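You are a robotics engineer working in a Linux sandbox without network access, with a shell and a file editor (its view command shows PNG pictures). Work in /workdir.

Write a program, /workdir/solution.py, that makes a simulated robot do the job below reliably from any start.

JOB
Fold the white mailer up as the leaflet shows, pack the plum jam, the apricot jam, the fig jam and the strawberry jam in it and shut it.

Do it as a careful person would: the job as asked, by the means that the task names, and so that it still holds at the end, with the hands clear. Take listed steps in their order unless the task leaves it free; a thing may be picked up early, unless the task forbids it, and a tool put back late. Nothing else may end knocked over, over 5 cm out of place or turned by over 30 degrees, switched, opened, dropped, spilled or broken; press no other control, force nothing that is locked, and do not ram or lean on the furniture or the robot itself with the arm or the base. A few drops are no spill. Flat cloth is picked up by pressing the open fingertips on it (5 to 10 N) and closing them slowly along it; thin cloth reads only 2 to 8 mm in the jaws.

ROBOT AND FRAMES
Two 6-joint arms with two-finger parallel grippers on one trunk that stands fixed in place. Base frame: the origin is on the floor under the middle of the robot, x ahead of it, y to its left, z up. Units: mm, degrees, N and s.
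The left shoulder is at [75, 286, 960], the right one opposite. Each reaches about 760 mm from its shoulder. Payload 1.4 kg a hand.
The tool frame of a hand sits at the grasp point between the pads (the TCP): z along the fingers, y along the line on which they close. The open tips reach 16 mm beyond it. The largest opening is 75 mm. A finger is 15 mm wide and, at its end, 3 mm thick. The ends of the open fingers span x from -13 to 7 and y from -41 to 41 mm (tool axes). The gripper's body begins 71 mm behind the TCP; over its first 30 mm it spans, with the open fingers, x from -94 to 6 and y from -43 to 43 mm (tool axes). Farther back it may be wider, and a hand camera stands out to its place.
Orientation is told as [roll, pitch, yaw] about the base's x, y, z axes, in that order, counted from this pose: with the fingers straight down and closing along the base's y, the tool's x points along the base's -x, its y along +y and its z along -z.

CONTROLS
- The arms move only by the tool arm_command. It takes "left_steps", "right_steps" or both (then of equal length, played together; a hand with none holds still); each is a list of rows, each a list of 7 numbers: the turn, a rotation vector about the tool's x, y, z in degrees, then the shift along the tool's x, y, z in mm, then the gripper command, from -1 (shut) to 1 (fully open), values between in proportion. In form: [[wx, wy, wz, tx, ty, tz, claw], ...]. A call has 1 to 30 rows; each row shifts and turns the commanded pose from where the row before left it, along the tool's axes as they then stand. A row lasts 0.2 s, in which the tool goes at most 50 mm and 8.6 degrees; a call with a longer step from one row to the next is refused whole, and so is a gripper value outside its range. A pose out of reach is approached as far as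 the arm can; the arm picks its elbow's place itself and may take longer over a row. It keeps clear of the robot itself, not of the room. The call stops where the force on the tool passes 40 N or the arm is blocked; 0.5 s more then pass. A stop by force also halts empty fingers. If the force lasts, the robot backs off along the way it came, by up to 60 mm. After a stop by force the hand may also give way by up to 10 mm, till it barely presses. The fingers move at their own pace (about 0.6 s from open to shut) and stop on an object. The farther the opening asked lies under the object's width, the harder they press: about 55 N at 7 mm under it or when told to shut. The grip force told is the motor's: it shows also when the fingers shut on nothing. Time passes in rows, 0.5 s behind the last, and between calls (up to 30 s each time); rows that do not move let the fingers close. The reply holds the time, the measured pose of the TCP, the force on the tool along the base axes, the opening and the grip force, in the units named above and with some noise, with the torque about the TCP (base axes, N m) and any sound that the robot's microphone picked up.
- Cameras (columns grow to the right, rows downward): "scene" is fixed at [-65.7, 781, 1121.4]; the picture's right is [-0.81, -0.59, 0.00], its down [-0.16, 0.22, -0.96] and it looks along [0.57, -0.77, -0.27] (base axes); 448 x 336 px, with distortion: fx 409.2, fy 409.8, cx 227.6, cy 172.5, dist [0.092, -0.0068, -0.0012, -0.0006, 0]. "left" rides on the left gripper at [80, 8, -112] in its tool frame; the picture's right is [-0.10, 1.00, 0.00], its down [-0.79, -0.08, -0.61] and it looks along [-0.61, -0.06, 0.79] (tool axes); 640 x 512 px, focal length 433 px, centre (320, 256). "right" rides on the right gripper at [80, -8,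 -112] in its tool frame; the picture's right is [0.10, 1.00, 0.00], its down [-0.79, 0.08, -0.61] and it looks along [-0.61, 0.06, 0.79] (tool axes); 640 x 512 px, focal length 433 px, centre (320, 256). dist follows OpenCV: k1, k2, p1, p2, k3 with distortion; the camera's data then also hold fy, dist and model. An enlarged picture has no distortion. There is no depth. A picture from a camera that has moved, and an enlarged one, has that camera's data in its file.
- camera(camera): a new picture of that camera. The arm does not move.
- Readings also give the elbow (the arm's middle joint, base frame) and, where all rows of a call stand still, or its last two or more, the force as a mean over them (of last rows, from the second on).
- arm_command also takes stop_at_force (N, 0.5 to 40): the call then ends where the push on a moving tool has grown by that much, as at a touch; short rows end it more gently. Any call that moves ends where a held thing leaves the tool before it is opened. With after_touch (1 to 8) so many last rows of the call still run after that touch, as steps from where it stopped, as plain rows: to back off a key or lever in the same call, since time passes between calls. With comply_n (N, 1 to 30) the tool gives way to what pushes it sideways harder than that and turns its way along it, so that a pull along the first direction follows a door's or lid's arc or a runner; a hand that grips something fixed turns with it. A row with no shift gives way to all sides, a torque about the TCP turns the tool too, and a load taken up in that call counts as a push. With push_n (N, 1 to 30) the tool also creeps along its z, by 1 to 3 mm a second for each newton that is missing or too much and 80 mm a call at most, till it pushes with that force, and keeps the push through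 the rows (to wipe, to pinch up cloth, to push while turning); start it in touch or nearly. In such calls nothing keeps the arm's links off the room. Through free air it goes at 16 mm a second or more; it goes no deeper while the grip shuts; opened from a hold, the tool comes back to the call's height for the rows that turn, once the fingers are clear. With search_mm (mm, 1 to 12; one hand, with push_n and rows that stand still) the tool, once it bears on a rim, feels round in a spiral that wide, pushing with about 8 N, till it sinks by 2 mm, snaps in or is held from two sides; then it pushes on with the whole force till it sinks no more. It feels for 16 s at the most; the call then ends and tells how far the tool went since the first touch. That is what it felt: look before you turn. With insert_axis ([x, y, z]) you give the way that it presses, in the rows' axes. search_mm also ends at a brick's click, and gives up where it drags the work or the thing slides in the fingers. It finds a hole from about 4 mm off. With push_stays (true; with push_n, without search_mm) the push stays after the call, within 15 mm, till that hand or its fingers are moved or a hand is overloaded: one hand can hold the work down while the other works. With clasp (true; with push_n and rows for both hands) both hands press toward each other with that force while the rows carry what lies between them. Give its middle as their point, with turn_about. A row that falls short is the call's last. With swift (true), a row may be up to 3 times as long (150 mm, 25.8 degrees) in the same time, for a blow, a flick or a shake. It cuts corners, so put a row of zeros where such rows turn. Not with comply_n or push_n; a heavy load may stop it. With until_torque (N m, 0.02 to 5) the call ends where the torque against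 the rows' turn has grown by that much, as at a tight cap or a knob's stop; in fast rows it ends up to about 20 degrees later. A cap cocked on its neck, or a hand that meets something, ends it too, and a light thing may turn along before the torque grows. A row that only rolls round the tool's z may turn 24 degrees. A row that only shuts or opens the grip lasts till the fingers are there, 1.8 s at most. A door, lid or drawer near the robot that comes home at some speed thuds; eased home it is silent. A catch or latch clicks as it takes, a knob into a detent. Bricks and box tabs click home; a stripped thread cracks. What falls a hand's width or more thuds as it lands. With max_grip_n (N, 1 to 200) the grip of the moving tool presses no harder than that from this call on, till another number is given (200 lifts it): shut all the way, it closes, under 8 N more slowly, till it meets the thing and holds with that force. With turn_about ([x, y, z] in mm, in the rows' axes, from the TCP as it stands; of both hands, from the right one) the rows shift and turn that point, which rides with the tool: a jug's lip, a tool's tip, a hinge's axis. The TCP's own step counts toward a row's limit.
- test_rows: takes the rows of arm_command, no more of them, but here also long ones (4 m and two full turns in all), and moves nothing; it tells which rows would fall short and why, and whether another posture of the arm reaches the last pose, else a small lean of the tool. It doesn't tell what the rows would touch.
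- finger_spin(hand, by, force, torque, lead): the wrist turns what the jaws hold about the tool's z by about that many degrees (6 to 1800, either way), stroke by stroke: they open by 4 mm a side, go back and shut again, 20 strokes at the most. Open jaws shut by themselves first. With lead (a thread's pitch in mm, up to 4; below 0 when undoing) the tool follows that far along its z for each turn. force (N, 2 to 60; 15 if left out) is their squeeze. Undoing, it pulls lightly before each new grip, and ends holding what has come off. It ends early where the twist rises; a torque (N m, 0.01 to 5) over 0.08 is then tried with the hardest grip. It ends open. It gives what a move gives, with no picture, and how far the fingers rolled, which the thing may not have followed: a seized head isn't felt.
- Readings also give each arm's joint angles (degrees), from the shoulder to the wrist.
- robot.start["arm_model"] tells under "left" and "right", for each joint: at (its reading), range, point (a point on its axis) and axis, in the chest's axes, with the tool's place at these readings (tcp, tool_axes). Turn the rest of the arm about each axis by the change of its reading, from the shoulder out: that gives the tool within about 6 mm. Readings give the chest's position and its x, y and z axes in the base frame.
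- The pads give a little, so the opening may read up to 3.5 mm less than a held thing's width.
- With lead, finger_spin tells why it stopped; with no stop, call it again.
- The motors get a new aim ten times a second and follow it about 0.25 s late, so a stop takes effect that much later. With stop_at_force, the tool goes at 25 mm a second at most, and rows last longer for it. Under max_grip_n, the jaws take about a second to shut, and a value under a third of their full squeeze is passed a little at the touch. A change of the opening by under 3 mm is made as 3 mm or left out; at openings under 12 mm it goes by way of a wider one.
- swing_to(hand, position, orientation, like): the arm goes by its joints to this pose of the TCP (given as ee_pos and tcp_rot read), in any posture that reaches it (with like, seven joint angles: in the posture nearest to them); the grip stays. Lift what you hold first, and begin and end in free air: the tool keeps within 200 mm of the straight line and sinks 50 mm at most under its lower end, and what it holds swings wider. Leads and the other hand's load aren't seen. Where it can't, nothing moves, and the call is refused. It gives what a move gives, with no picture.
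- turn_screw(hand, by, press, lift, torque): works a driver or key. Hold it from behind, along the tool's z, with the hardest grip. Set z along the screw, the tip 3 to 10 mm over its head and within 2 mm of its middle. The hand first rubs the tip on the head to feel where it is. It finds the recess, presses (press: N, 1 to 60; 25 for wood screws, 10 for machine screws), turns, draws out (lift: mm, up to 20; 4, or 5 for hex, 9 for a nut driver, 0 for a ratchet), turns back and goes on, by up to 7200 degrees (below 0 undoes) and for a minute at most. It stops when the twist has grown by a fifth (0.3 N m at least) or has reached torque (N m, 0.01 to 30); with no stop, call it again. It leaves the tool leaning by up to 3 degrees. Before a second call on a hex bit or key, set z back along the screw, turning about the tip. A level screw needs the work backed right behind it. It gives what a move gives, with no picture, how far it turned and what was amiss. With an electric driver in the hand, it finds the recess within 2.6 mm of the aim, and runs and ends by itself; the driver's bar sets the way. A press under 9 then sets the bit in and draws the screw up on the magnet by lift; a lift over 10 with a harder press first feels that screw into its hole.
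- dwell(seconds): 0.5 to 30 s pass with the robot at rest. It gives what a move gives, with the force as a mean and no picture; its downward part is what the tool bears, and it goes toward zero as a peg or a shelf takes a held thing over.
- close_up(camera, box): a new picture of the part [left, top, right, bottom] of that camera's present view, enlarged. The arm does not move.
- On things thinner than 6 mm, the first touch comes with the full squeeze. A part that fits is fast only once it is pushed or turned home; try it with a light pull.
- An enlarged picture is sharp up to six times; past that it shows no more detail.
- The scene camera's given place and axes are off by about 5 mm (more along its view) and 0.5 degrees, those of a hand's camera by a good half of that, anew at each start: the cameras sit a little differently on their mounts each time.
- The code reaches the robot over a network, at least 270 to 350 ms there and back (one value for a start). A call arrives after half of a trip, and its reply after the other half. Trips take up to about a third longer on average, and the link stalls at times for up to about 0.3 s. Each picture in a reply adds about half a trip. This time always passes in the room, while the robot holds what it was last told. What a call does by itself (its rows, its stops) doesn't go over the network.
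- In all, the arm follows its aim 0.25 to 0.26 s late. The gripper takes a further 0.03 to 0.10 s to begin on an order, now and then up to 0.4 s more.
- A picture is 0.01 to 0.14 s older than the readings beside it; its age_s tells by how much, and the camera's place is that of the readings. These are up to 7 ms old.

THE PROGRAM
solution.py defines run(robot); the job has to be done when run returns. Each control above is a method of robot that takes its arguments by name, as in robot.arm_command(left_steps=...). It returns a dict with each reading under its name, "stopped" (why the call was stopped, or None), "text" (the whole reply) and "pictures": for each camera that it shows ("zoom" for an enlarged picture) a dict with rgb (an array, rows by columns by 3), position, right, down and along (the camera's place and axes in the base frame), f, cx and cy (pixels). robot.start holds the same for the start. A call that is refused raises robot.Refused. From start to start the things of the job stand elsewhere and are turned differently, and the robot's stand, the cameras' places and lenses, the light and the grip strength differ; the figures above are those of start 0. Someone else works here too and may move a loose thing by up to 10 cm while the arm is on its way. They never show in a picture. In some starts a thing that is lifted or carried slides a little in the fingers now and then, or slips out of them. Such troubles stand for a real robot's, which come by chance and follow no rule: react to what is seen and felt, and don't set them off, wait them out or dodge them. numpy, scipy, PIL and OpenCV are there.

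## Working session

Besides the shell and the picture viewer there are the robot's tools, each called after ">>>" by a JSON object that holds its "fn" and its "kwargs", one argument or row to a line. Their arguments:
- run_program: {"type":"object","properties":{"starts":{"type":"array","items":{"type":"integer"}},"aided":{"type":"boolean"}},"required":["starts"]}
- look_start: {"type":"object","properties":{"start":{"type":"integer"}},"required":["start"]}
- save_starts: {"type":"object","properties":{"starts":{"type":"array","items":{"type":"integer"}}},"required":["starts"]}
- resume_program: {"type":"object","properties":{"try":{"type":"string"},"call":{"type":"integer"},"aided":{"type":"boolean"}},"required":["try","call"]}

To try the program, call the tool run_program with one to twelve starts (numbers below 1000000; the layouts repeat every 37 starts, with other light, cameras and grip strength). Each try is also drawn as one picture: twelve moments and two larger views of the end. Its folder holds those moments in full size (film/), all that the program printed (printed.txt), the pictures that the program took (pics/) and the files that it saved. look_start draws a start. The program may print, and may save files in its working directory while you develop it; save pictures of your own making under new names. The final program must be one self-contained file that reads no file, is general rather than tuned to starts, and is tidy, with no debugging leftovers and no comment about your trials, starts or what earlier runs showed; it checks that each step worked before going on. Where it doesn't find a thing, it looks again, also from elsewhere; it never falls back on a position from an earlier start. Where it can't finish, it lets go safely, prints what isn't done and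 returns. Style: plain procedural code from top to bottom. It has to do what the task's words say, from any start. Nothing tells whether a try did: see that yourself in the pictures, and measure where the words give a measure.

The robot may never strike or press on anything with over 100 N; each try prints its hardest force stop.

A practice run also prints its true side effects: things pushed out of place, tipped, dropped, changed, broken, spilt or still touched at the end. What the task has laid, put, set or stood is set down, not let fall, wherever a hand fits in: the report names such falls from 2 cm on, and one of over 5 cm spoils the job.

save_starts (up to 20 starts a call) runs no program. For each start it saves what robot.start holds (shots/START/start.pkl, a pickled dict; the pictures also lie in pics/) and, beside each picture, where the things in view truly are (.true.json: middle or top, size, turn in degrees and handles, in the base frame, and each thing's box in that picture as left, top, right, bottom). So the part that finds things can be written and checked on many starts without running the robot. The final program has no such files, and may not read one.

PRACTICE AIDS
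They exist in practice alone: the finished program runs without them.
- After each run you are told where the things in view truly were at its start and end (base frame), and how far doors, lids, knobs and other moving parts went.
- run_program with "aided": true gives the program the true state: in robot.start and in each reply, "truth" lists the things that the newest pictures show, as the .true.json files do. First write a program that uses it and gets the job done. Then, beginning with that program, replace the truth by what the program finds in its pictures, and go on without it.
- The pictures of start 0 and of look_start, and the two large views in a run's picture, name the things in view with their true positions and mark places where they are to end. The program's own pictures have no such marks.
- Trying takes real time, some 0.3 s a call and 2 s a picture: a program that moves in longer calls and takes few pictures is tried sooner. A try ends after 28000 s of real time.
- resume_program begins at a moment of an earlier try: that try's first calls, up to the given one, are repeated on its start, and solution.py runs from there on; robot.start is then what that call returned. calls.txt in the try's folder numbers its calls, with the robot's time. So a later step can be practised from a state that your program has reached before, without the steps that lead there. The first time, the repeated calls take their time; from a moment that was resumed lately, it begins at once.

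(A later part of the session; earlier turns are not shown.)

```bash
cd /workdir; cat src/*.py > solution.py; python3 -m py_compile solution.py; awk 'length>130' solution.py | wc -l; python3 -m pyflakes solution.py 2>/dev/null | head; cp -r src dev/src_139; grep -h "== .*roll_over r" runs/133_start42/log.txt runs/133_start44/log.txt runs/133_start7/log.txt
```

```text
0
== 263 t742 roll_over r 13 40 [355. 260.   5.]
== 270 t805 roll_over r 13 35 [323. 255.   2.]
== 263 t792 roll_over r 14 30 [324. 252.   3.]
```

>>> {"fn": "run_program", "kwargs": {
  "starts": [338,339,340,341,342,343,344,345,346,347,348,349]
}}

```text
start 338: the program ran to its end; ended at 1323 s after 474 calls; force stops 0; side effects: none; picture: runs/139_start338/film.png
truly, at the start (base frame, mm): white mailer middle [453.0, 264.0, 771.0], turned -88.0 degrees; plum jam middle [400.0, -58.0, 799.0], turned -105.0 degrees; white mailer inside top [457.0, 264.0, 773.0], turned -88.0 degrees; apricot jam middle [364.0, -130.0, 799.0], turned -129.0 degrees; fig jam middle [436.0, -166.0, 799.0], turned -105.0 degrees; strawberry jam middle [472.0, -94.0, 799.0], turned -129.0 degrees; white mailer right front ear middle [370.0, 150.0, 771.0], turned to -0.0 degrees (shut 90.0, open 0.0); white mailer front wall middle [364.0, 260.0, 771.0], turned to 0.0 degrees (shut 90.0, open 0.0); white mailer right outer wall middle [458.0, 144.0, 771.0], turned to -0.0 degrees (shut 90.0, open 0.0); white mailer right wall top middle [459.0, 109.0, 771.0], turned to 0.0 degrees (shut 90.0, open 0.0); white mailer right inner wall middle [461.0, 75.0, 771.0], turned to 0.0 degrees (shut 90.0, open 0.0); white mailer left front ear middle [361.0, 370.0, 771.0], turned to -0.0 degrees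 (shut 90.0, open 0.0); white mailer right back ear middle [545.0, 157.0, 771.0], turned to -0.0 degrees (shut 90.0, open 0.0); white mailer back wall middle [542.0, 267.0, 771.0], turned to -0.0 degrees (shut 90.0, open 0.0); jam tray middle [418.0, -112.0, 776.0], turned -117.0 degrees; white mailer left outer wall middle [448.0, 384.0, 771.0], turned to -0.0 degrees (shut 90.0, open 0.0)
truly, at the end (base frame, mm): white mailer left wall top middle [350.0, 162.0, 835.0], turned to 89.3 degrees (shut 90.0, open 0.0); white mailer left lid wing middle [357.0, 158.0, 809.0], turned to 89.1 degrees (shut 90.0, open 0.0); white mailer lid middle [417.0, 110.0, 832.0], turned to 91.5 degrees (shut 90.0, open 0.0); white mailer left outer wall middle [347.0, 164.0, 803.0], turned to 89.6 degrees (shut 90.0, open 0.0); white mailer back wall middle [452.0, 155.0, 803.0], turned to 90.9 degrees (shut 90.0, open 0.0); white mailer tuck flap middle [383.0, 67.0, 802.0], turned to 88.1 degrees (shut 90.0, open 0.0); white mailer front wall middle [381.0, 64.0, 803.0], turned to 89.4 degrees (shut 90.0, open 0.0); white mailer right wall top middle [484.0, 57.0, 835.0], turned to 90.4 degrees (shut 90.0, open 0.0); white mailer right inner wall middle [481.0, 60.0, 803.0], turned to 89.0 degrees (shut 90.0, open 0.0); white mailer right outer wall middle [487.0, 55.0, 803.0], turned to 89.6 degrees (shut 90.0, open 0.0); jam tray middle [418.0, -112.0, 776.0], turned -117.0 degrees
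truly, parts that move: white mailer right front ear turns from 90 (shut) to 0 (open) degrees: -0 at the start, -58 to 169.5 on the way, 89.5 at the end; white mailer front wall turns from 90 (shut) to 0 (open) degrees: 0 at the start, 0 to 157.2 on the way, 89.4 at the end; white mailer right outer wall turns from 90 (shut) to 0 (open) degrees: -0 at the start, -0.1 to 90.4 on the way, 89.6 at the end; white mailer right wall top turns from 90 (shut) to 0 (open) degrees: 0 at the start, -0.3 to 91.9 on the way, 90.4 at the end; white mailer right inner wall turns from 90 (shut) to 0 (open) degrees: 0 at the start, 0 to 132.8 on the way, 89 at the end; white mailer left front ear turns from 90 (shut) to 0 (open) degrees: -0 at the start, -58 to 170.8 on the way, 89.5 at the end; white mailer right back ear turns from 90 (shut) to 0 (open) degrees: -0 at the start, -40.7 to 172 on the way, 89.5 at the end; white mailer back wall turns from 90 (shut) to 0 (open) degrees: -0 at the start, -0.2 to 161 on the way, 90.9 at the end

start 339: the program ran to its end; ended at 1510 s after 552 calls; force stops 0; side effects: none; picture: runs/139_start339/film.png
truly, at the start (base frame, mm): white mailer middle [449.0, 162.0, 771.0], turned -67.0 degrees; plum jam middle [523.0, -223.0, 799.0], turned 152.0 degrees; white mailer inside top [452.0, 163.0, 773.0], turned -67.0 degrees; apricot jam middle [462.0, -172.0, 799.0], turned 128.0 degrees; fig jam middle [410.0, -233.0, 799.0], turned 152.0 degrees; strawberry jam middle [471.0, -284.0, 799.0], turned 128.0 degrees; white mailer front wall middle [367.0, 127.0, 771.0], turned to 0.0 degrees (shut 90.0, open 0.0); white mailer right front ear middle [411.0, 26.0, 771.0], turned to -0.0 degrees (shut 90.0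, open 0.0); white mailer left front ear middle [325.0, 229.0, 771.0], turned to -0.0 degrees (shut 90.0, open 0.0); white mailer right outer wall middle [496.0, 51.0, 771.0], turned to -0.0 degrees (shut 90.0, open 0.0); white mailer right wall top middle [509.0, 19.0, 771.0], turned to -0.0 degrees (shut 90.0, open 0.0); white mailer left outer wall middle [402.0, 272.0, 771.0], turned to -0.0 degrees (shut 90.0, open 0.0); white mailer right inner wall middle [523.0, -13.0, 771.0], turned to -0.0 degrees (shut 90.0, open 0.0); white mailer left wall top middle [388.0, 304.0, 771.0], turned to 0.0 degrees (shut 90.0, open 0.0); white mailer left inner wall middle [375.0, 336.0, 771.0], turned to 0.0 degrees (shut 90.0, open 0.0); white mailer back wall middle [531.0, 196.0, 771.0], turned to -0.0 degrees (shut 90.0, open 0.0)
truly, at the end (base frame, mm): white mailer left wall top middle [333.0, 168.0, 835.0], turned to 89.8 degrees (shut 90.0, open 0.0); white mailer left lid wing middle [340.0, 164.0, 809.0], turned to 89.1 degrees (shut 90.0, open 0.0); white mailer lid middle [402.0, 118.0, 832.0], turned to 91.5 degrees (shut 90.0, open 0.0); white mailer left outer wall middle [331.0, 170.0, 803.0], turned to 89.6 degrees (shut 90.0, open 0.0); white mailer back wall middle [436.0, 163.0, 803.0], turned to 90.9 degrees (shut 90.0, open 0.0); white mailer tuck flap middle [369.0, 73.0, 802.0], turned to 88.1 degrees (shut 90.0, open 0.0); white mailer front wall middle [367.0, 71.0, 803.0], turned to 89.3 degrees (shut 90.0, open 0.0); white mailer right wall top middle [470.0, 66.0, 834.0], turned to 90.5 degrees (shut 90.0, open 0.0); white mailer right inner wall middle [467.0, 69.0, 803.0], turned to 88.9 degrees (shut 90.0, open 0.0); white mailer right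 outer wall middle [473.0, 64.0, 803.0], turned to 89.6 degrees (shut 90.0, open 0.0); jam tray middle [467.0, -228.0, 776.0], turned 140.0 degrees
truly, parts that move: white mailer front wall turns from 90 (shut) to 0 (open) degrees: 0 at the start, 0 to 156.6 on the way, 89.3 at the end; white mailer right front ear turns from 90 (shut) to 0 (open) degrees: -0 at the start, -55.3 to 165.5 on the way, 89.5 at the end; white mailer left front ear turns from 90 (shut) to 0 (open) degrees: -0 at the start, -55.3 to 165.5 on the way, 89.5 at the end; white mailer right outer wall turns from 90 (shut) to 0 (open) degrees: -0 at the start, -0.1 to 90.5 on the way, 89.6 at the end; white mailer right wall top turns from 90 (shut) to 0 (open) degrees: -0 at the start, -0.2 to 91.9 on the way, 90.5 at the end; white mailer left outer wall turns from 90 (shut) to 0 (open) degrees: -0 at the start, -0.1 to 89.8 on the way, 89.6 at the end; white mailer right inner wall turns from 90 (shut) to 0 (open) degrees: -0 at the start, -0 to 133.9 on the way, 88.9 at the end; white mailer left wall top turns from 90 (shut) to 0 (open) degrees: 0 at the start, -0.8 to 91.3 on the way, 89.8 at the end

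start 340: the program ran to its end; ended at 1305 s after 475 calls; force stops 0; side effects: none; picture: runs/139_start340/film.png
truly, at the start (base frame, mm): white mailer middle [376.0, 319.0, 771.0], turned -111.0 degrees; plum jam middle [455.0, -19.0, 799.0], turned -107.0 degrees; white mailer inside top [380.0, 317.0, 773.0], turned -111.0 degrees; apricot jam middle [416.0, -89.0, 799.0], turned -131.0 degrees; fig jam middle [486.0, -128.0, 799.0], turned -107.0 degrees; strawberry jam middle [525.0, -58.0, 799.0], turned -131.0 degrees; white mailer right outer wall middle [333.0, 207.0, 771.0], turned to -0.0 degrees (shut 90.0, open 0.0); white mailer right front ear middle [254.0, 247.0, 771.0], turned to -0.0 degrees (shut 90.0, open 0.0); white mailer right wall top middle [320.0, 174.0, 771.0], turned to 0.0 degrees (shut 90.0, open 0.0); white mailer right inner wall middle [308.0, 142.0, 771.0], turned to 0.0 degrees (shut 90.0, open 0.0); white mailer front wall middle [293.0, 350.0, 771.0], turned to 0.0 degrees (shut 90.0, open 0.0); white mailer right back ear middle [418.0, 184.0, 771.0], turned to 0.0 degrees (shut 90.0, open 0.0); white mailer back wall middle [459.0, 286.0, 771.0], turned to -0.0 degrees (shut 90.0, open 0.0); white mailer right lid wing middle [505.0, 161.0, 771.0], turned to 0.0 degrees (shut 90.0, open 0.0); white mailer left front ear middle [334.0, 453.0, 771.0], turned to -0.0 degrees (shut 90.0, open 0.0); white mailer left outer wall middle [419.0, 430.0, 771.0], turned to -0.0 degrees (shut 90.0, open 0.0)
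truly, at the end (base frame, mm): white mailer left wall top middle [314.0, 190.0, 835.0], turned to 89.7 degrees (shut 90.0, open 0.0); white mailer left lid wing middle [321.0, 186.0, 809.0], turned to 89.1 degrees (shut 90.0, open 0.0); white mailer lid middle [382.0, 138.0, 832.0], turned to 91.5 degrees (shut 90.0, open 0.0); white mailer left outer wall middle [312.0, 192.0, 803.0], turned to 89.6 degrees (shut 90.0, open 0.0); white mailer back wall middle [417.0, 182.0, 803.0], turned to 90.9 degrees (shut 90.0, open 0.0); white mailer tuck flap middle [348.0, 94.0, 802.0], turned to 88.1 degrees (shut 90.0, open 0.0); white mailer front wall middle [346.0, 92.0, 803.0], turned to 89.3 degrees (shut 90.0, open 0.0); white mailer right wall top middle [449.0, 85.0, 834.0], turned to 90.7 degrees (shut 90.0, open 0.0); white mailer right lid wing middle [443.0, 91.0, 809.0], turned to 90.3 degrees (shut 90.0, open 0.0); white mailer right inner wall middle [446.0, 87.0, 803.0], turned to 88.6 degrees (shut 90.0, open 0.0); white mailer right outer wall middle [451.0, 83.0, 803.0], turned to 89.6 degrees (shut 90.0, open 0.0); jam tray middle [470.0, -75.0, 776.0], turned -119.0 degrees
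truly, parts that move: white mailer right outer wall turns from 90 (shut) to 0 (open) degrees: -0 at the start, -0.1 to 90.4 on the way, 89.6 at the end; white mailer right front ear turns from 90 (shut) to 0 (open) degrees: -0 at the start, -55.6 to 169.8 on the way, 89.5 at the end; white mailer right wall top turns from 90 (shut) to 0 (open) degrees: 0 at the start, -0.3 to 92.2 on the way, 90.7 at the end; white mailer right inner wall turns from 90 (shut) to 0 (open) degrees: 0 at the start, 0 to 133.4 on the way, 88.6 at the end; white mailer front wall turns from 90 (shut) to 0 (open) degrees: 0 at the start, 0 to 156.6 on the way, 89.3 at the end; white mailer right back ear turns from 90 (shut) to 0 (open) degrees: 0 at the start, -76.9 to 172 on the way, 89.5 at the end; white mailer back wall turns from 90 (shut) to 0 (open) degrees: -0 at the start, -0.1 to 160.9 on the way, 90.9 at the end; white mailer right lid wing turns from 90 (shut) to 0 (open) degrees: 0 at the start, 0 to 165.7 on the way, 90.3 at the end

start 341: the program ran to its end; ended at 1337 s after 499 calls; force stops 0; side effects: none; picture: runs/139_start341/film.png
truly, at the start (base frame, mm): white mailer middle [478.0, 158.0, 771.0], turned -91.0 degrees; plum jam middle [534.0, -306.0, 799.0], turned 113.0 degrees; white mailer inside top [482.0, 158.0, 773.0], turned -91.0 degrees; apricot jam middle [518.0, -227.0, 799.0], turned 89.0 degrees; fig jam middle [440.0, -243.0, 799.0], turned 113.0 degrees; strawberry jam middle [455.0, -321.0, 799.0], turned 89.0 degrees; white mailer right front ear middle [388.0, 49.0, 771.0], turned to -0.0 degrees (shut 90.0, open 0.0); white mailer front wall middle [389.0, 160.0, 771.0], turned to 0.0 degrees (shut 90.0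, open 0.0); jam tray middle [487.0, -274.0, 776.0], turned 101.0 degrees; white mailer right outer wall middle [475.0, 38.0, 771.0], turned to -0.0 degrees (shut 90.0, open 0.0); white mailer left front ear middle [392.0, 270.0, 771.0], turned to -0.0 degrees (shut 90.0, open 0.0); white mailer right wall top middle [474.0, 3.0, 771.0], turned to 0.0 degrees (shut 90.0, open 0.0); white mailer right inner wall middle [473.0, -31.0, 771.0], turned to 0.0 degrees (shut 90.0, open 0.0); white mailer left outer wall middle [480.0, 278.0, 771.0], turned to -0.0 degrees (shut 90.0, open 0.0); white mailer right back ear middle [563.0, 45.0, 771.0], turned to -0.0 degrees (shut 90.0, open 0.0); white mailer back wall middle [567.0, 156.0, 771.0], turned to -0.0 degrees (shut 90.0, open 0.0)
truly, at the end (base frame, mm): white mailer left wall top middle [379.0, 138.0, 835.0], turned to 87.9 degrees (shut 90.0, open 0.0); white mailer left lid wing middle [386.0, 134.0, 809.0], turned to 89.1 degrees (shut 90.0, open 0.0); white mailer lid middle [448.0, 87.0, 832.0], turned to 91.3 degrees (shut 90.0, open 0.0); white mailer left outer wall middle [377.0, 140.0, 803.0], turned to 89.6 degrees (shut 90.0, open 0.0); white mailer back wall middle [482.0, 132.0, 803.0], turned to 91.1 degrees (shut 90.0, open 0.0); white mailer tuck flap middle [415.0, 43.0, 802.0], turned to 88.3 degrees (shut 90.0, open 0.0); white mailer front wall middle [413.0, 40.0, 803.0], turned to 89.3 degrees (shut 90.0, open 0.0); white mailer right wall top middle [516.0, 35.0, 834.0], turned to 91.1 degrees (shut 90.0, open 0.0); white mailer right lid wing middle [509.0, 41.0, 809.0], turned to 90.8 degrees (shut 90.0, open 0.0); white mailer right inner wall middle [513.0, 38.0, 803.0], turned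 to 88.2 degrees (shut 90.0, open 0.0); white mailer right outer wall middle [518.0, 33.0, 803.0], turned to 89.6 degrees (shut 90.0, open 0.0); jam tray middle [487.0, -274.0, 776.0], turned 101.0 degrees
truly, parts that move: white mailer right front ear turns from 90 (shut) to 0 (open) degrees: -0 at the start, -56.4 to 165.6 on the way, 89.5 at the end; white mailer front wall turns from 90 (shut) to 0 (open) degrees: 0 at the start, 0 to 157 on the way, 89.3 at the end; white mailer right outer wall turns from 90 (shut) to 0 (open) degrees: -0 at the start, -0.1 to 90.4 on the way, 89.6 at the end; white mailer left front ear turns from 90 (shut) to 0 (open) degrees: -0 at the start, -56.4 to 164.4 on the way, 89.5 at the end; white mailer right wall top turns from 90 (shut) to 0 (open) degrees: 0 at the start, -0.3 to 92.5 on the way, 91.1 at the end; white mailer right inner wall turns from 90 (shut) to 0 (open) degrees: 0 at the start, 0 to 133 on the way, 88.2 at the end; white mailer left outer wall turns from 90 (shut) to 0 (open) degrees: -0 at the start, -0.5 to 90.4 on the way, 89.6 at the end; white mailer right back ear turns from 90 (shut) to 0 (open) degrees: -0 at the start, -40.1 to 172 on the way, 89.5 at the end

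start 342: the program ran to its end; ended at 1294 s after 489 calls; force stops 1, the hardest at 48 N; side effects: none; picture: runs/139_start342/film.png
truly, at the start (base frame, mm): white mailer middle [473.0, 316.0, 771.0], turned -74.0 degrees; plum jam middle [544.0, -131.0, 799.0], turned 47.0 degrees; white mailer inside top [477.0, 317.0, 773.0], turned -74.0 degrees; apricot jam middle [609.0, -86.0, 799.0], turned 23.0 degrees; fig jam middle [564.0, -20.0, 799.0], turned 47.0 degrees; strawberry jam middle [498.0, -66.0, 799.0], turned 23.0 degrees; white mailer front wall middle [388.0, 291.0, 771.0], turned to 0.0 degrees (shut 90.0, open 0.0); white mailer right front ear middle [420.0, 185.0, 771.0], turned to -0.0 degrees (shut 90.0, open 0.0); white mailer right outer wall middle [507.0, 201.0, 771.0], turned to -0.0 degrees (shut 90.0, open 0.0); white mailer left front ear middle [358.0, 397.0, 771.0], turned to -0.0 degrees (shut 90.0, open 0.0); white mailer right wall top middle [517.0, 167.0, 771.0], turned to -0.0 degrees (shut 90.0, open 0.0); white mailer right inner wall middle [527.0, 134.0, 771.0], turned to 0.0 degrees (shut 90.0, open 0.0); white mailer left outer wall middle [440.0, 431.0, 771.0], turned to -0.0 degrees (shut 90.0, open 0.0); white mailer back wall middle [559.0, 341.0, 771.0], turned to -0.0 degrees (shut 90.0, open 0.0); white mailer right back ear middle [589.0, 234.0, 771.0], turned to -0.0 degrees (shut 90.0, open 0.0); white mailer left wall top middle [430.0, 464.0, 771.0], turned to -0.0 degrees (shut 90.0, open 0.0)
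truly, at the end (base frame, mm): white mailer left wall top middle [350.0, 146.0, 835.0], turned to 87.0 degrees (shut 90.0, open 0.0); white mailer left lid wing middle [357.0, 142.0, 809.0], turned to 89.1 degrees (shut 90.0, open 0.0); white mailer lid middle [417.0, 92.0, 832.0], turned to 91.5 degrees (shut 90.0, open 0.0); white mailer left inner wall middle [353.0, 143.0, 804.0], turned to 92.3 degrees (shut 90.0, open 0.0); white mailer left outer wall middle [348.0, 148.0, 803.0], turned to 89.6 degrees (shut 90.0, open 0.0); white mailer back wall middle [452.0, 135.0, 803.0], turned to 90.9 degrees (shut 90.0, open 0.0); white mailer tuck flap middle [381.0, 49.0, 802.0], turned to 88.1 degrees (shut 90.0, open 0.0); white mailer front wall middle [379.0, 47.0, 803.0], turned to 89.3 degrees (shut 90.0, open 0.0); white mailer right wall top middle [482.0, 37.0, 835.0], turned to 89.7 degrees (shut 90.0, open 0.0); white mailer right inner wall middle [479.0, 40.0, 804.0], turned to 89.7 degrees (shut 90.0, open 0.0); white mailer right outer wall middle [484.0, 35.0, 803.0], turned to 89.6 degrees (shut 90.0, open 0.0); jam tray middle [554.0, -76.0, 776.0], turned 35.0 degrees
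truly, parts that move: white mailer front wall turns from 90 (shut) to 0 (open) degrees: 0 at the start, 0 to 155.6 on the way, 89.3 at the end; white mailer right front ear turns from 90 (shut) to 0 (open) degrees: -0 at the start, -52.6 to 167.8 on the way, 89.5 at the end; white mailer right outer wall turns from 90 (shut) to 0 (open) degrees: -0 at the start, -0.1 to 90.5 on the way, 89.6 at the end; white mailer left front ear turns from 90 (shut) to 0 (open) degrees: -0 at the start, -52.6 to 166.5 on the way, 89.5 at the end; white mailer right wall top turns from 90 (shut) to 0 (open) degrees: -0 at the start, -0.3 to 91.1 on the way, 89.7 at the end; white mailer right inner wall turns from 90 (shut) to 0 (open) degrees: 0 at the start, 0 to 129.3 on the way, 89.7 at the end; white mailer left outer wall turns from 90 (shut) to 0 (open) degrees: -0 at the start, -0.1 to 90.4 on the way, 89.6 at the end; white mailer back wall turns from 90 (shut) to 0 (open) degrees: -0 at the start, -0.2 to 160.7 on the way, 90.9 at the end

start 343: the program ran to its end; ended at 1244 s after 475 calls; force stops 0; side effects: none; picture: runs/139_start343/film.png
truly, at the start (base frame, mm): white mailer middle [404.0, 279.0, 771.0], turned -82.0 degrees; plum jam middle [421.0, -201.0, 799.0], turned -4.0 degrees; white mailer inside top [408.0, 280.0, 773.0], turned -82.0 degrees; apricot jam middle [498.0, -223.0, 799.0], turned -28.0 degrees; fig jam middle [520.0, -146.0, 799.0], turned -4.0 degrees; strawberry jam middle [444.0, -124.0, 799.0], turned -28.0 degrees; white mailer right front ear middle [333.0, 157.0, 771.0], turned to -0.0 degrees (shut 90.0, open 0.0); white mailer right wall top middle [426.0, 126.0, 771.0], turned to 0.0 degrees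 (shut 90.0, open 0.0); white mailer right outer wall middle [421.0, 160.0, 771.0], turned to -0.0 degrees (shut 90.0, open 0.0); white mailer right inner wall middle [431.0, 92.0, 771.0], turned to 0.0 degrees (shut 90.0, open 0.0); white mailer front wall middle [316.0, 266.0, 771.0], turned to 0.0 degrees (shut 90.0, open 0.0); white mailer right back ear middle [506.0, 183.0, 771.0], turned to -0.0 degrees (shut 90.0, open 0.0); white mailer back wall middle [492.0, 292.0, 771.0], turned to -0.0 degrees (shut 90.0, open 0.0); white mailer left front ear middle [301.0, 376.0, 771.0], turned to -0.0 degrees (shut 90.0, open 0.0); white mailer left outer wall middle [386.0, 398.0, 771.0], turned to -0.0 degrees (shut 90.0, open 0.0); white mailer right lid wing middle [593.0, 206.0, 771.0], turned to 0.0 degrees (shut 90.0, open 0.0)
truly, at the end (base frame, mm): white mailer left wall top middle [335.0, 160.0, 835.0], turned to 88.0 degrees (shut 90.0, open 0.0); white mailer left lid wing middle [342.0, 156.0, 809.0], turned to 89.1 degrees (shut 90.0, open 0.0); white mailer lid middle [405.0, 110.0, 832.0], turned to 91.5 degrees (shut 90.0, open 0.0); white mailer left outer wall middle [333.0, 162.0, 803.0], turned to 89.6 degrees (shut 90.0, open 0.0); white mailer back wall middle [438.0, 155.0, 803.0], turned to 90.9 degrees (shut 90.0, open 0.0); white mailer tuck flap middle [372.0, 65.0, 802.0], turned to 88.1 degrees (shut 90.0, open 0.0); white mailer front wall middle [370.0, 63.0, 803.0], turned to 89.3 degrees (shut 90.0, open 0.0); white mailer right wall top middle [473.0, 59.0, 835.0], turned to 89.6 degrees (shut 90.0, open 0.0); white mailer right lid wing middle [467.0, 65.0, 809.0], turned to 90.5 degrees (shut 90.0, open 0.0); white mailer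 right inner wall middle [470.0, 61.0, 804.0], turned to 89.8 degrees (shut 90.0, open 0.0); white mailer right outer wall middle [476.0, 57.0, 803.0], turned to 89.6 degrees (shut 90.0, open 0.0); jam tray middle [471.0, -174.0, 776.0], turned -16.0 degrees; mailer leaflet middle [798.0, 235.0, 903.0], turned -97.0 degrees
truly, parts that move: white mailer right front ear turns from 90 (shut) to 0 (open) degrees: -0 at the start, -53.6 to 162 on the way, 89.5 at the end; white mailer right wall top turns from 90 (shut) to 0 (open) degrees: 0 at the start, -0.2 to 91.1 on the way, 89.6 at the end; white mailer right outer wall turns from 90 (shut) to 0 (open) degrees: -0 at the start, -0.1 to 90.4 on the way, 89.6 at the end; white mailer right inner wall turns from 90 (shut) to 0 (open) degrees: 0 at the start, 0 to 133.2 on the way, 89.8 at the end; white mailer front wall turns from 90 (shut) to 0 (open) degrees: 0 at the start, 0 to 156.1 on the way, 89.3 at the end; white mailer right back ear turns from 90 (shut) to 0 (open) degrees: -0 at the start, -76.8 to 172 on the way, 89.5 at the end; white mailer back wall turns from 90 (shut) to 0 (open) degrees: -0 at the start, -0.1 to 160.9 on the way, 90.9 at the end; white mailer left front ear turns from 90 (shut) to 0 (open) degrees: -0 at the start, -53.6 to 162.9 on the way, 89.5 at the end

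start 344: the program ran to its end; ended at 1335 s after 486 calls; force stops 0; side effects: none; picture: runs/139_start344/film.png
truly, at the start (base frame, mm): white mailer middle [433.0, 265.0, 771.0], turned -68.0 degrees; plum jam middle [564.0, -121.0, 799.0], turned 106.0 degrees; white mailer inside top [437.0, 266.0, 773.0], turned -68.0 degrees; apricot jam middle [559.0, -42.0, 799.0], turned 82.0 degrees; fig jam middle [479.0, -47.0, 799.0], turned 106.0 degrees; strawberry jam middle [484.0, -127.0, 799.0], turned 82.0 degrees; white mailer front wall middle [351.0, 232.0, 771.0], turned to 0.0 degrees (shut 90.0, open 0.0); white mailer left front ear middle [311.0, 335.0, 771.0], turned to -0.0 degrees (shut 90.0, open 0.0); white mailer right front ear middle [393.0, 130.0, 771.0], turned to -0.0 degrees (shut 90.0, open 0.0); white mailer left outer wall middle [389.0, 376.0, 771.0], turned to -0.0 degrees (shut 90.0, open 0.0); white mailer right outer wall middle [478.0, 153.0, 771.0], turned to -0.0 degrees (shut 90.0, open 0.0); white mailer left wall top middle [377.0, 409.0, 771.0], turned to 0.0 degrees (shut 90.0, open 0.0); white mailer right wall top middle [490.0, 121.0, 771.0], turned to -0.0 degrees (shut 90.0, open 0.0); white mailer back wall middle [516.0, 298.0, 771.0], turned to -0.0 degrees (shut 90.0, open 0.0); white mailer left inner wall middle [364.0, 441.0, 771.0], turned to 0.0 degrees (shut 90.0, open 0.0); white mailer left back ear middle [474.0, 400.0, 771.0], turned to 0.0 degrees (shut 90.0, open 0.0)
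truly, at the end (base frame, mm): white mailer left wall top middle [340.0, 169.0, 835.0], turned to 87.7 degrees (shut 90.0, open 0.0); white mailer left lid wing middle [346.0, 164.0, 809.0], turned to 89.1 degrees (shut 90.0, open 0.0); white mailer lid middle [406.0, 115.0, 832.0], turned to 91.5 degrees (shut 90.0, open 0.0); white mailer left inner wall middle [343.0, 166.0, 804.0], turned to 91.7 degrees (shut 90.0, open 0.0); white mailer left outer wall middle [337.0, 171.0, 803.0], turned to 89.6 degrees (shut 90.0, open 0.0); white mailer back wall middle [442.0, 158.0, 803.0], turned to 90.9 degrees (shut 90.0, open 0.0); white mailer tuck flap middle [371.0, 72.0, 802.0], turned to 88.1 degrees (shut 90.0, open 0.0); white mailer front wall middle [369.0, 70.0, 803.0], turned to 89.3 degrees (shut 90.0, open 0.0); white mailer right wall top middle [471.0, 60.0, 834.0], turned to 91.2 degrees (shut 90.0, open 0.0); white mailer right inner wall middle [468.0, 63.0, 803.0], turned to 88.2 degrees (shut 90.0, open 0.0); white mailer right outer wall middle [474.0, 58.0, 803.0], turned to 89.6 degrees (shut 90.0, open 0.0); jam tray middle [521.0, -84.0, 776.0], turned 94.0 degrees
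truly, parts that move: white mailer front wall turns from 90 (shut) to 0 (open) degrees: 0 at the start, 0 to 156.7 on the way, 89.3 at the end; white mailer left front ear turns from 90 (shut) to 0 (open) degrees: -0 at the start, -56.3 to 169.5 on the way, 89.5 at the end; white mailer right front ear turns from 90 (shut) to 0 (open) degrees: -0 at the start, -56.3 to 167.5 on the way, 89.5 at the end; white mailer left outer wall turns from 90 (shut) to 0 (open) degrees: -0 at the start, -0.6 to 90.5 on the way, 89.6 at the end; white mailer right outer wall turns from 90 (shut) to 0 (open) degrees: -0 at the start, -0.1 to 90.4 on the way, 89.6 at the end; white mailer left wall top turns from 90 (shut) to 0 (open) degrees: 0 at the start, -0.8 to 90.8 on the way, 87.7 at the end; white mailer right wall top turns from 90 (shut) to 0 (open) degrees: -0 at the start, -0.3 to 92.4 on the way, 91.2 at the end; white mailer back wall turns from 90 (shut) to 0 (open) degrees: -0 at the start, -0.2 to 160.8 on the way, 90.9 at the end

start 345: the program ran to its end; ended at 1264 s after 474 calls; force stops 1, the hardest at 40 N; side effects: none; picture: runs/139_start345/film.png
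truly, at the start (base frame, mm): white mailer middle [330.0, 122.0, 771.0], turned -102.0 degrees; plum jam middle [461.0, -255.0, 799.0], turned -137.0 degrees; white mailer inside top [334.0, 121.0, 773.0], turned -102.0 degrees; apricot jam middle [392.0, -297.0, 799.0], turned -161.0 degrees; fig jam middle [434.0, -365.0, 799.0], turned -137.0 degrees; strawberry jam middle [502.0, -324.0, 799.0], turned -161.0 degrees; white mailer right outer wall middle [304.0, 5.0, 771.0], turned to -0.0 degrees (shut 90.0, open 0.0); white mailer right wall top middle [297.0, -29.0, 771.0], turned to 0.0 degrees (shut 90.0, open 0.0); white mailer right front ear middle [221.0, 33.0, 771.0], turned to -0.0 degrees (shut 90.0, open 0.0); white mailer right inner wall middle [290.0, -63.0, 771.0], turned to 0.0 degrees (shut 90.0, open 0.0); jam tray middle [447.0, -310.0, 776.0], turned -149.0 degrees; white mailer right back ear middle [392.0, -5.0, 771.0], turned to 0.0 degrees (shut 90.0, open 0.0); white mailer front wall middle [244.0, 141.0, 771.0], turned to 0.0 degrees (shut 90.0, open 0.0); white mailer back wall middle [417.0, 103.0, 771.0], turned to -0.0 degrees (shut 90.0, open 0.0); white mailer right lid wing middle [482.0, -14.0, 771.0], turned to 0.0 degrees (shut 90.0, open 0.0); white mailer left front ear middle [268.0, 249.0, 771.0], turned to -0.0 degrees (shut 90.0, open 0.0)
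truly, at the end (base frame, mm): white mailer left wall top middle [335.0, 159.0, 835.0], turned to 89.1 degrees (shut 90.0, open 0.0); white mailer left lid wing middle [341.0, 155.0, 809.0], turned to 89.1 degrees (shut 90.0, open 0.0); white mailer lid middle [401.0, 106.0, 832.0], turned to 91.5 degrees (shut 90.0, open 0.0); white mailer left outer wall middle [332.0, 161.0, 803.0], turned to 89.6 degrees (shut 90.0, open 0.0); white mailer back wall middle [437.0, 149.0, 803.0], turned to 90.9 degrees (shut 90.0, open 0.0); white mailer tuck flap middle [366.0, 63.0, 802.0], turned to 88.1 degrees (shut 90.0, open 0.0); white mailer front wall middle [364.0, 60.0, 803.0], turned to 89.3 degrees (shut 90.0, open 0.0); white mailer right wall top middle [467.0, 51.0, 834.0], turned to 92.1 degrees (shut 90.0, open 0.0); white mailer right inner wall middle [464.0, 54.0, 803.0], turned to 87.2 degrees (shut 90.0, open 0.0); white mailer right outer wall middle [469.0, 49.0, 803.0], turned to 89.6 degrees (shut 90.0, open 0.0); jam tray middle [447.0, -310.0, 776.0], turned -149.0 degrees; mailer leaflet middle [747.0, 8.0, 903.0], turned -107.0 degrees
truly, parts that move: white mailer right outer wall turns from 90 (shut) to 0 (open) degrees: -0 at the start, -0.1 to 90.5 on the way, 89.6 at the end; white mailer right wall top turns from 90 (shut) to 0 (open) degrees: 0 at the start, -0.1 to 93.7 on the way, 92.1 at the end; white mailer right front ear turns from 90 (shut) to 0 (open) degrees: -0 at the start, -56.2 to 166.2 on the way, 89.5 at the end; white mailer right inner wall turns from 90 (shut) to 0 (open) degrees: 0 at the start, 0 to 131.3 on the way, 87.2 at the end; white mailer right back ear turns from 90 (shut) to 0 (open) degrees: 0 at the start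, -77.3 to 172 on the way, 89.5 at the end; white mailer front wall turns from 90 (shut) to 0 (open) degrees: 0 at the start, 0 to 157 on the way, 89.3 at the end; white mailer back wall turns from 90 (shut) to 0 (open) degrees: -0 at the start, -0.1 to 161 on the way, 90.9 at the end; white mailer right lid wing turns from 90 (shut) to 0 (open) degrees: 0 at the start, 0 to 167.9 on the way, 94.6 at the end

start 346: the program ran to its end; ended at 1275 s after 466 calls; force stops 0; side effects: none; picture: runs/139_start346/film.png
truly, at the start (base frame, mm): white mailer middle [476.0, 174.0, 771.0], turned -118.0 degrees; plum jam middle [539.0, -139.0, 799.0], turned -120.0 degrees; white mailer inside top [480.0, 173.0, 773.0], turned -118.0 degrees; apricot jam middle [486.0, -198.0, 799.0], turned -144.0 degrees; fig jam middle [545.0, -252.0, 799.0], turned -120.0 degrees; strawberry jam middle [599.0, -193.0, 799.0], turned -144.0 degrees; white mailer right front ear middle [347.0, 118.0, 771.0], turned to -0.0 degrees (shut 90.0, open 0.0); white mailer right outer wall middle [419.0, 69.0, 771.0], turned to -0.0 degrees (shut 90.0, open 0.0); white mailer right wall top middle [403.0, 38.0, 771.0], turned to 0.0 degrees (shut 90.0, open 0.0); white mailer right inner wall middle [387.0, 8.0, 771.0], turned to 0.0 degrees (shut 90.0, open 0.0); white mailer front wall middle [398.0, 216.0, 771.0], turned to 0.0 degrees (shut 90.0, open 0.0); white mailer right back ear middle [501.0, 36.0, 771.0], turned to 0.0 degrees (shut 90.0, open 0.0); white mailer back wall middle [555.0, 132.0, 771.0], turned to -0.0 degrees (shut 90.0, open 0.0); white mailer left front ear middle [451.0, 313.0, 771.0], turned to -0.0 degrees (shut 90.0, open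 0.0); white mailer left outer wall middle [533.0, 280.0, 771.0], turned to -0.0 degrees (shut 90.0, open 0.0); white mailer right lid wing middle [585.0, 3.0, 771.0], turned to 0.0 degrees (shut 90.0, open 0.0)
truly, at the end (base frame, mm): white mailer left wall top middle [377.0, 132.0, 835.0], turned to 89.8 degrees (shut 90.0, open 0.0); white mailer left lid wing middle [384.0, 127.0, 809.0], turned to 89.1 degrees (shut 90.0, open 0.0); white mailer lid middle [443.0, 78.0, 832.0], turned to 91.5 degrees (shut 90.0, open 0.0); white mailer left outer wall middle [375.0, 134.0, 803.0], turned to 89.6 degrees (shut 90.0, open 0.0); white mailer back wall middle [479.0, 121.0, 803.0], turned to 90.9 degrees (shut 90.0, open 0.0); white mailer tuck flap middle [408.0, 35.0, 802.0], turned to 88.1 degrees (shut 90.0, open 0.0); white mailer front wall middle [406.0, 33.0, 803.0], turned to 89.3 degrees (shut 90.0, open 0.0); white mailer right wall top middle [508.0, 23.0, 835.0], turned to 89.7 degrees (shut 90.0, open 0.0); white mailer right lid wing middle [503.0, 29.0, 809.0], turned to 89.7 degrees (shut 90.0, open 0.0); white mailer right inner wall middle [505.0, 25.0, 804.0], turned to 89.6 degrees (shut 90.0, open 0.0); white mailer right outer wall middle [511.0, 21.0, 803.0], turned to 89.6 degrees (shut 90.0, open 0.0); jam tray middle [542.0, -196.0, 776.0], turned -132.0 degrees
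truly, parts that move: white mailer right front ear turns from 90 (shut) to 0 (open) degrees: -0 at the start, -61.8 to 166.4 on the way, 89.5 at the end; white mailer right outer wall turns from 90 (shut) to 0 (open) degrees: -0 at the start, -0.1 to 90.4 on the way, 89.6 at the end; white mailer right wall top turns from 90 (shut) to 0 (open) degrees: 0 at the start, -0.2 to 91 on the way, 89.7 at the end; white mailer right inner wall turns from 90 (shut) to 0 (open) degrees: 0 at the start, 0 to 118.2 on the way, 89.6 at the end; white mailer front wall turns from 90 (shut) to 0 (open) degrees: 0 at the start, 0 to 158.5 on the way, 89.3 at the end; white mailer right back ear turns from 90 (shut) to 0 (open) degrees: 0 at the start, -40.4 to 172 on the way, 89.5 at the end; white mailer back wall turns from 90 (shut) to 0 (open) degrees: -0 at the start, -0.2 to 160.9 on the way, 90.9 at the end; white mailer left front ear turns from 90 (shut) to 0 (open) degrees: -0 at the start, -61.8 to 165.2 on the way, 89.5 at the end

start 347: the program ran to its end; ended at 1464 s after 562 calls; force stops 1, the hardest at 40 N; side effects: none; picture: runs/139_start347/film.png
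truly, at the start (base frame, mm): white mailer middle [347.0, 128.0, 771.0], turned -115.0 degrees; plum jam middle [478.0, -237.0, 799.0], turned -161.0 degrees; white mailer inside top [351.0, 127.0, 773.0], turned -115.0 degrees; apricot jam middle [399.0, -246.0, 799.0], turned 175.0 degrees; fig jam middle [408.0, -326.0, 799.0], turned -161.0 degrees; strawberry jam middle [487.0, -317.0, 799.0], turned 175.0 degrees; white mailer right outer wall middle [297.0, 19.0, 771.0], turned to -0.0 degrees (shut 90.0, open 0.0); white mailer right front ear middle [221.0, 64.0, 771.0], turned to -0.0 degrees (shut 90.0, open 0.0); white mailer right wall top middle [282.0, -12.0, 771.0], turned to 0.0 degrees (shut 90.0, open 0.0); white mailer right inner wall middle [268.0, -44.0, 771.0], turned to 0.0 degrees (shut 90.0, open 0.0); white mailer front wall middle [266.0, 165.0, 771.0], turned to 0.0 degrees (shut 90.0, open 0.0); white mailer right back ear middle [381.0, -9.0, 771.0], turned to 0.0 degrees (shut 90.0, open 0.0); jam tray middle [443.0, -281.0, 776.0], turned -173.0 degrees; white mailer back wall middle [428.0, 91.0, 771.0], turned to -0.0 degrees (shut 90.0, open 0.0); white mailer right lid wing middle [466.0, -36.0, 771.0], turned to 0.0 degrees (shut 90.0, open 0.0); white mailer left front ear middle [313.0, 265.0, 771.0], turned to -0.0 degrees (shut 90.0, open 0.0)
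truly, at the end (base frame, mm): white mailer left wall top middle [342.0, 160.0, 835.0], turned to 89.7 degrees (shut 90.0, open 0.0); white mailer left lid wing middle [349.0, 156.0, 809.0], turned to 89.1 degrees (shut 90.0, open 0.0); white mailer lid middle [410.0, 109.0, 832.0], turned to 91.5 degrees (shut 90.0, open 0.0); white mailer left outer wall middle [340.0, 162.0, 803.0], turned to 89.6 degrees (shut 90.0, open 0.0); white mailer back wall middle [445.0, 154.0, 803.0], turned to 90.9 degrees (shut 90.0, open 0.0); white mailer tuck flap middle [377.0, 65.0, 802.0], turned to 88.1 degrees (shut 90.0, open 0.0); white mailer front wall middle [375.0, 63.0, 803.0], turned to 89.3 degrees (shut 90.0, open 0.0); white mailer right wall top middle [477.0, 57.0, 835.0], turned to 89.8 degrees (shut 90.0, open 0.0); white mailer right inner wall middle [474.0, 59.0, 804.0], turned to 89.6 degrees (shut 90.0, open 0.0); white mailer right outer wall middle [480.0, 55.0, 803.0], turned to 89.6 degrees (shut 90.0, open 0.0); jam tray middle [443.0, -281.0, 776.0], turned -173.0 degrees; mailer leaflet middle [758.0, 126.0, 903.0], turned -76.0 degrees
truly, parts that move: white mailer right outer wall turns from 90 (shut) to 0 (open) degrees: -0 at the start, -0.1 to 92.2 on the way, 89.6 at the end; white mailer right front ear turns from 90 (shut) to 0 (open) degrees: -0 at the start, -42.3 to 167.2 on the way, 89.5 at the end; white mailer right wall top turns from 90 (shut) to 0 (open) degrees: 0 at the start, -0.1 to 91.9 on the way, 89.8 at the end; white mailer right inner wall turns from 90 (shut) to 0 (open) degrees: 0 at the start, 0 to 132.1 on the way, 89.6 at the end; white mailer front wall turns from 90 (shut) to 0 (open) degrees: 0 at the start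, 0 to 152.8 on the way, 89.3 at the end; white mailer right back ear turns from 90 (shut) to 0 (open) degrees: 0 at the start, -76.3 to 172 on the way, 89.5 at the end; white mailer back wall turns from 90 (shut) to 0 (open) degrees: -0 at the start, -0.1 to 160.7 on the way, 90.9 at the end; white mailer right lid wing turns from 90 (shut) to 0 (open) degrees: 0 at the start, 0 to 166.8 on the way, 92.1 at the end

start 348: the program ran to its end; ended at 1236 s after 474 calls; force stops 1, the hardest at 40 N; side effects: none; picture: runs/139_start348/film.png
truly, at the start (base frame, mm): white mailer middle [438.0, 281.0, 771.0], turned -87.0 degrees; plum jam middle [379.0, -209.0, 799.0], turned -25.0 degrees; white mailer inside top [442.0, 281.0, 773.0], turned -87.0 degrees; apricot jam middle [444.0, -256.0, 799.0], turned -49.0 degrees; fig jam middle [491.0, -192.0, 799.0], turned -25.0 degrees; strawberry jam middle [427.0, -144.0, 799.0], turned -49.0 degrees; white mailer right front ear middle [357.0, 166.0, 771.0], turned to -0.0 degrees (shut 90.0, open 0.0); white mailer right wall top middle [447.0, 127.0, 771.0], turned to 0.0 degrees (shut 90.0, open 0.0); white mailer right inner wall middle [449.0, 92.0, 771.0], turned to 0.0 degrees (shut 90.0, open 0.0); white mailer right outer wall middle [445.0, 161.0, 771.0], turned to -0.0 degrees (shut 90.0, open 0.0); white mailer front wall middle [349.0, 276.0, 771.0], turned to 0.0 degrees (shut 90.0, open 0.0); white mailer right back ear middle [532.0, 176.0, 771.0], turned to -0.0 degrees (shut 90.0, open 0.0); jam tray middle [435.0, -200.0, 776.0], turned -37.0 degrees; white mailer left front ear middle [343.0, 386.0, 771.0], turned to -0.0 degrees (shut 90.0, open 0.0); white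 mailer back wall middle [527.0, 287.0, 771.0], turned to -0.0 degrees (shut 90.0, open 0.0); white mailer left outer wall middle [430.0, 401.0, 771.0], turned to -0.0 degrees (shut 90.0, open 0.0)
truly, at the end (base frame, mm): white mailer left wall top middle [345.0, 141.0, 835.0], turned to 88.6 degrees (shut 90.0, open 0.0); white mailer left lid wing middle [351.0, 136.0, 809.0], turned to 89.4 degrees (shut 90.0, open 0.0); white mailer lid middle [409.0, 85.0, 832.0], turned to 91.5 degrees (shut 90.0, open 0.0); white mailer left outer wall middle [342.0, 143.0, 803.0], turned to 89.6 degrees (shut 90.0, open 0.0); white mailer back wall middle [446.0, 128.0, 803.0], turned to 90.9 degrees (shut 90.0, open 0.0); white mailer tuck flap middle [373.0, 43.0, 802.0], turned to 88.1 degrees (shut 90.0, open 0.0); white mailer front wall middle [371.0, 41.0, 803.0], turned to 89.4 degrees (shut 90.0, open 0.0); white mailer right wall top middle [473.0, 29.0, 835.0], turned to 89.6 degrees (shut 90.0, open 0.0); white mailer right inner wall middle [470.0, 31.0, 804.0], turned to 89.7 degrees (shut 90.0, open 0.0); white mailer right outer wall middle [476.0, 27.0, 803.0], turned to 89.6 degrees (shut 90.0, open 0.0); jam tray middle [435.0, -200.0, 776.0], turned -37.0 degrees
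truly, parts that move: white mailer right front ear turns from 90 (shut) to 0 (open) degrees: -0 at the start, -51.3 to 161.9 on the way, 89.5 at the end; white mailer right wall top turns from 90 (shut) to 0 (open) degrees: 0 at the start, -0.2 to 91.2 on the way, 89.6 at the end; white mailer right inner wall turns from 90 (shut) to 0 (open) degrees: 0 at the start, 0 to 120.7 on the way, 89.7 at the end; white mailer right outer wall turns from 90 (shut) to 0 (open) degrees: -0 at the start, -0.1 to 90.4 on the way, 89.6 at the end; white mailer front wall turns from 90 (shut) to 0 (open) degrees: 0 at the start, 0 to 155.5 on the way, 89.4 at the end; white mailer right back ear turns from 90 (shut) to 0 (open) degrees: -0 at the start, -76.6 to 172 on the way, 89.5 at the end; white mailer left front ear turns from 90 (shut) to 0 (open) degrees: -0 at the start, -51.3 to 167.3 on the way, 89.5 at the end; white mailer back wall turns from 90 (shut) to 0 (open) degrees: -0 at the start, -0.1 to 160.8 on the way, 90.9 at the end

start 349: the program ran to its end; ended at 1376 s after 510 calls; force stops 0; side effects: none; picture: runs/139_start349/film.png
truly, at the start (base frame, mm): white mailer middle [446.0, 113.0, 771.0], turned -78.0 degrees; plum jam middle [574.0, -175.0, 799.0], turned -173.0 degrees; white mailer inside top [450.0, 114.0, 773.0], turned -78.0 degrees; apricot jam middle [494.0, -168.0, 799.0], turned 163.0 degrees; fig jam middle [488.0, -248.0, 799.0], turned -173.0 degrees; strawberry jam middle [568.0, -254.0, 799.0], turned 163.0 degrees; white mailer front wall middle [359.0, 95.0, 771.0], turned to 0.0 degrees (shut 90.0, open 0.0); white mailer right front ear middle [382.0, -13.0, 771.0], turned to -0.0 degrees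 (shut 90.0, open 0.0); white mailer left front ear middle [338.0, 203.0, 771.0], turned to -0.0 degrees (shut 90.0, open 0.0); white mailer right outer wall middle [470.0, -5.0, 771.0], turned to -0.0 degrees (shut 90.0, open 0.0); white mailer left outer wall middle [421.0, 230.0, 771.0], turned to -0.0 degrees (shut 90.0, open 0.0); white mailer right wall top middle [477.0, -39.0, 771.0], turned to 0.0 degrees (shut 90.0, open 0.0); white mailer left wall top middle [414.0, 265.0, 771.0], turned to 0.0 degrees (shut 90.0, open 0.0); white mailer right inner wall middle [484.0, -72.0, 771.0], turned to 0.0 degrees (shut 90.0, open 0.0); white mailer left inner wall middle [407.0, 298.0, 771.0], turned to 0.0 degrees (shut 90.0, open 0.0); white mailer back wall middle [533.0, 131.0, 771.0], turned to -0.0 degrees (shut 90.0, open 0.0)
truly, at the end (base frame, mm): white mailer left wall top middle [377.0, 129.0, 835.0], turned to 89.6 degrees (shut 90.0, open 0.0); white mailer left lid wing middle [384.0, 125.0, 809.0], turned to 89.1 degrees (shut 90.0, open 0.0); white mailer lid middle [445.0, 77.0, 832.0], turned to 91.5 degrees (shut 90.0, open 0.0); white mailer left outer wall middle [375.0, 131.0, 803.0], turned to 89.6 degrees (shut 90.0, open 0.0); white mailer back wall middle [480.0, 121.0, 803.0], turned to 90.9 degrees (shut 90.0, open 0.0); white mailer tuck flap middle [410.0, 33.0, 802.0], turned to 88.1 degrees (shut 90.0, open 0.0); white mailer front wall middle [408.0, 31.0, 803.0], turned to 89.4 degrees (shut 90.0, open 0.0); white mailer right wall top middle [511.0, 24.0, 835.0], turned to 86.8 degrees (shut 90.0, open 0.0); white mailer right inner wall middle [508.0, 26.0, 804.0], turned to 92.5 degrees (shut 90.0, open 0.0); white mailer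 right outer wall middle [514.0, 21.0, 803.0], turned to 89.6 degrees (shut 90.0, open 0.0); jam tray middle [531.0, -211.0, 776.0], turned 175.0 degrees
truly, parts that move: white mailer front wall turns from 90 (shut) to 0 (open) degrees: 0 at the start, 0 to 156.4 on the way, 89.4 at the end; white mailer right front ear turns from 90 (shut) to 0 (open) degrees: -0 at the start, -54.8 to 165.6 on the way, 89.5 at the end; white mailer left front ear turns from 90 (shut) to 0 (open) degrees: -0 at the start, -54.8 to 167.7 on the way, 89.5 at the end; white mailer right outer wall turns from 90 (shut) to 0 (open) degrees: -0 at the start, -0.2 to 90.4 on the way, 89.6 at the end; white mailer left outer wall turns from 90 (shut) to 0 (open) degrees: -0 at the start, -0.5 to 90 on the way, 89.6 at the end; white mailer right wall top turns from 90 (shut) to 0 (open) degrees: 0 at the start, -0.4 to 89.7 on the way, 86.8 at the end; white mailer left wall top turns from 90 (shut) to 0 (open) degrees: 0 at the start, -0.8 to 92.5 on the way, 89.6 at the end; white mailer right inner wall turns from 90 (shut) to 0 (open) degrees: 0 at the start, 0 to 118.4 on the way, 92.5 at the end
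```

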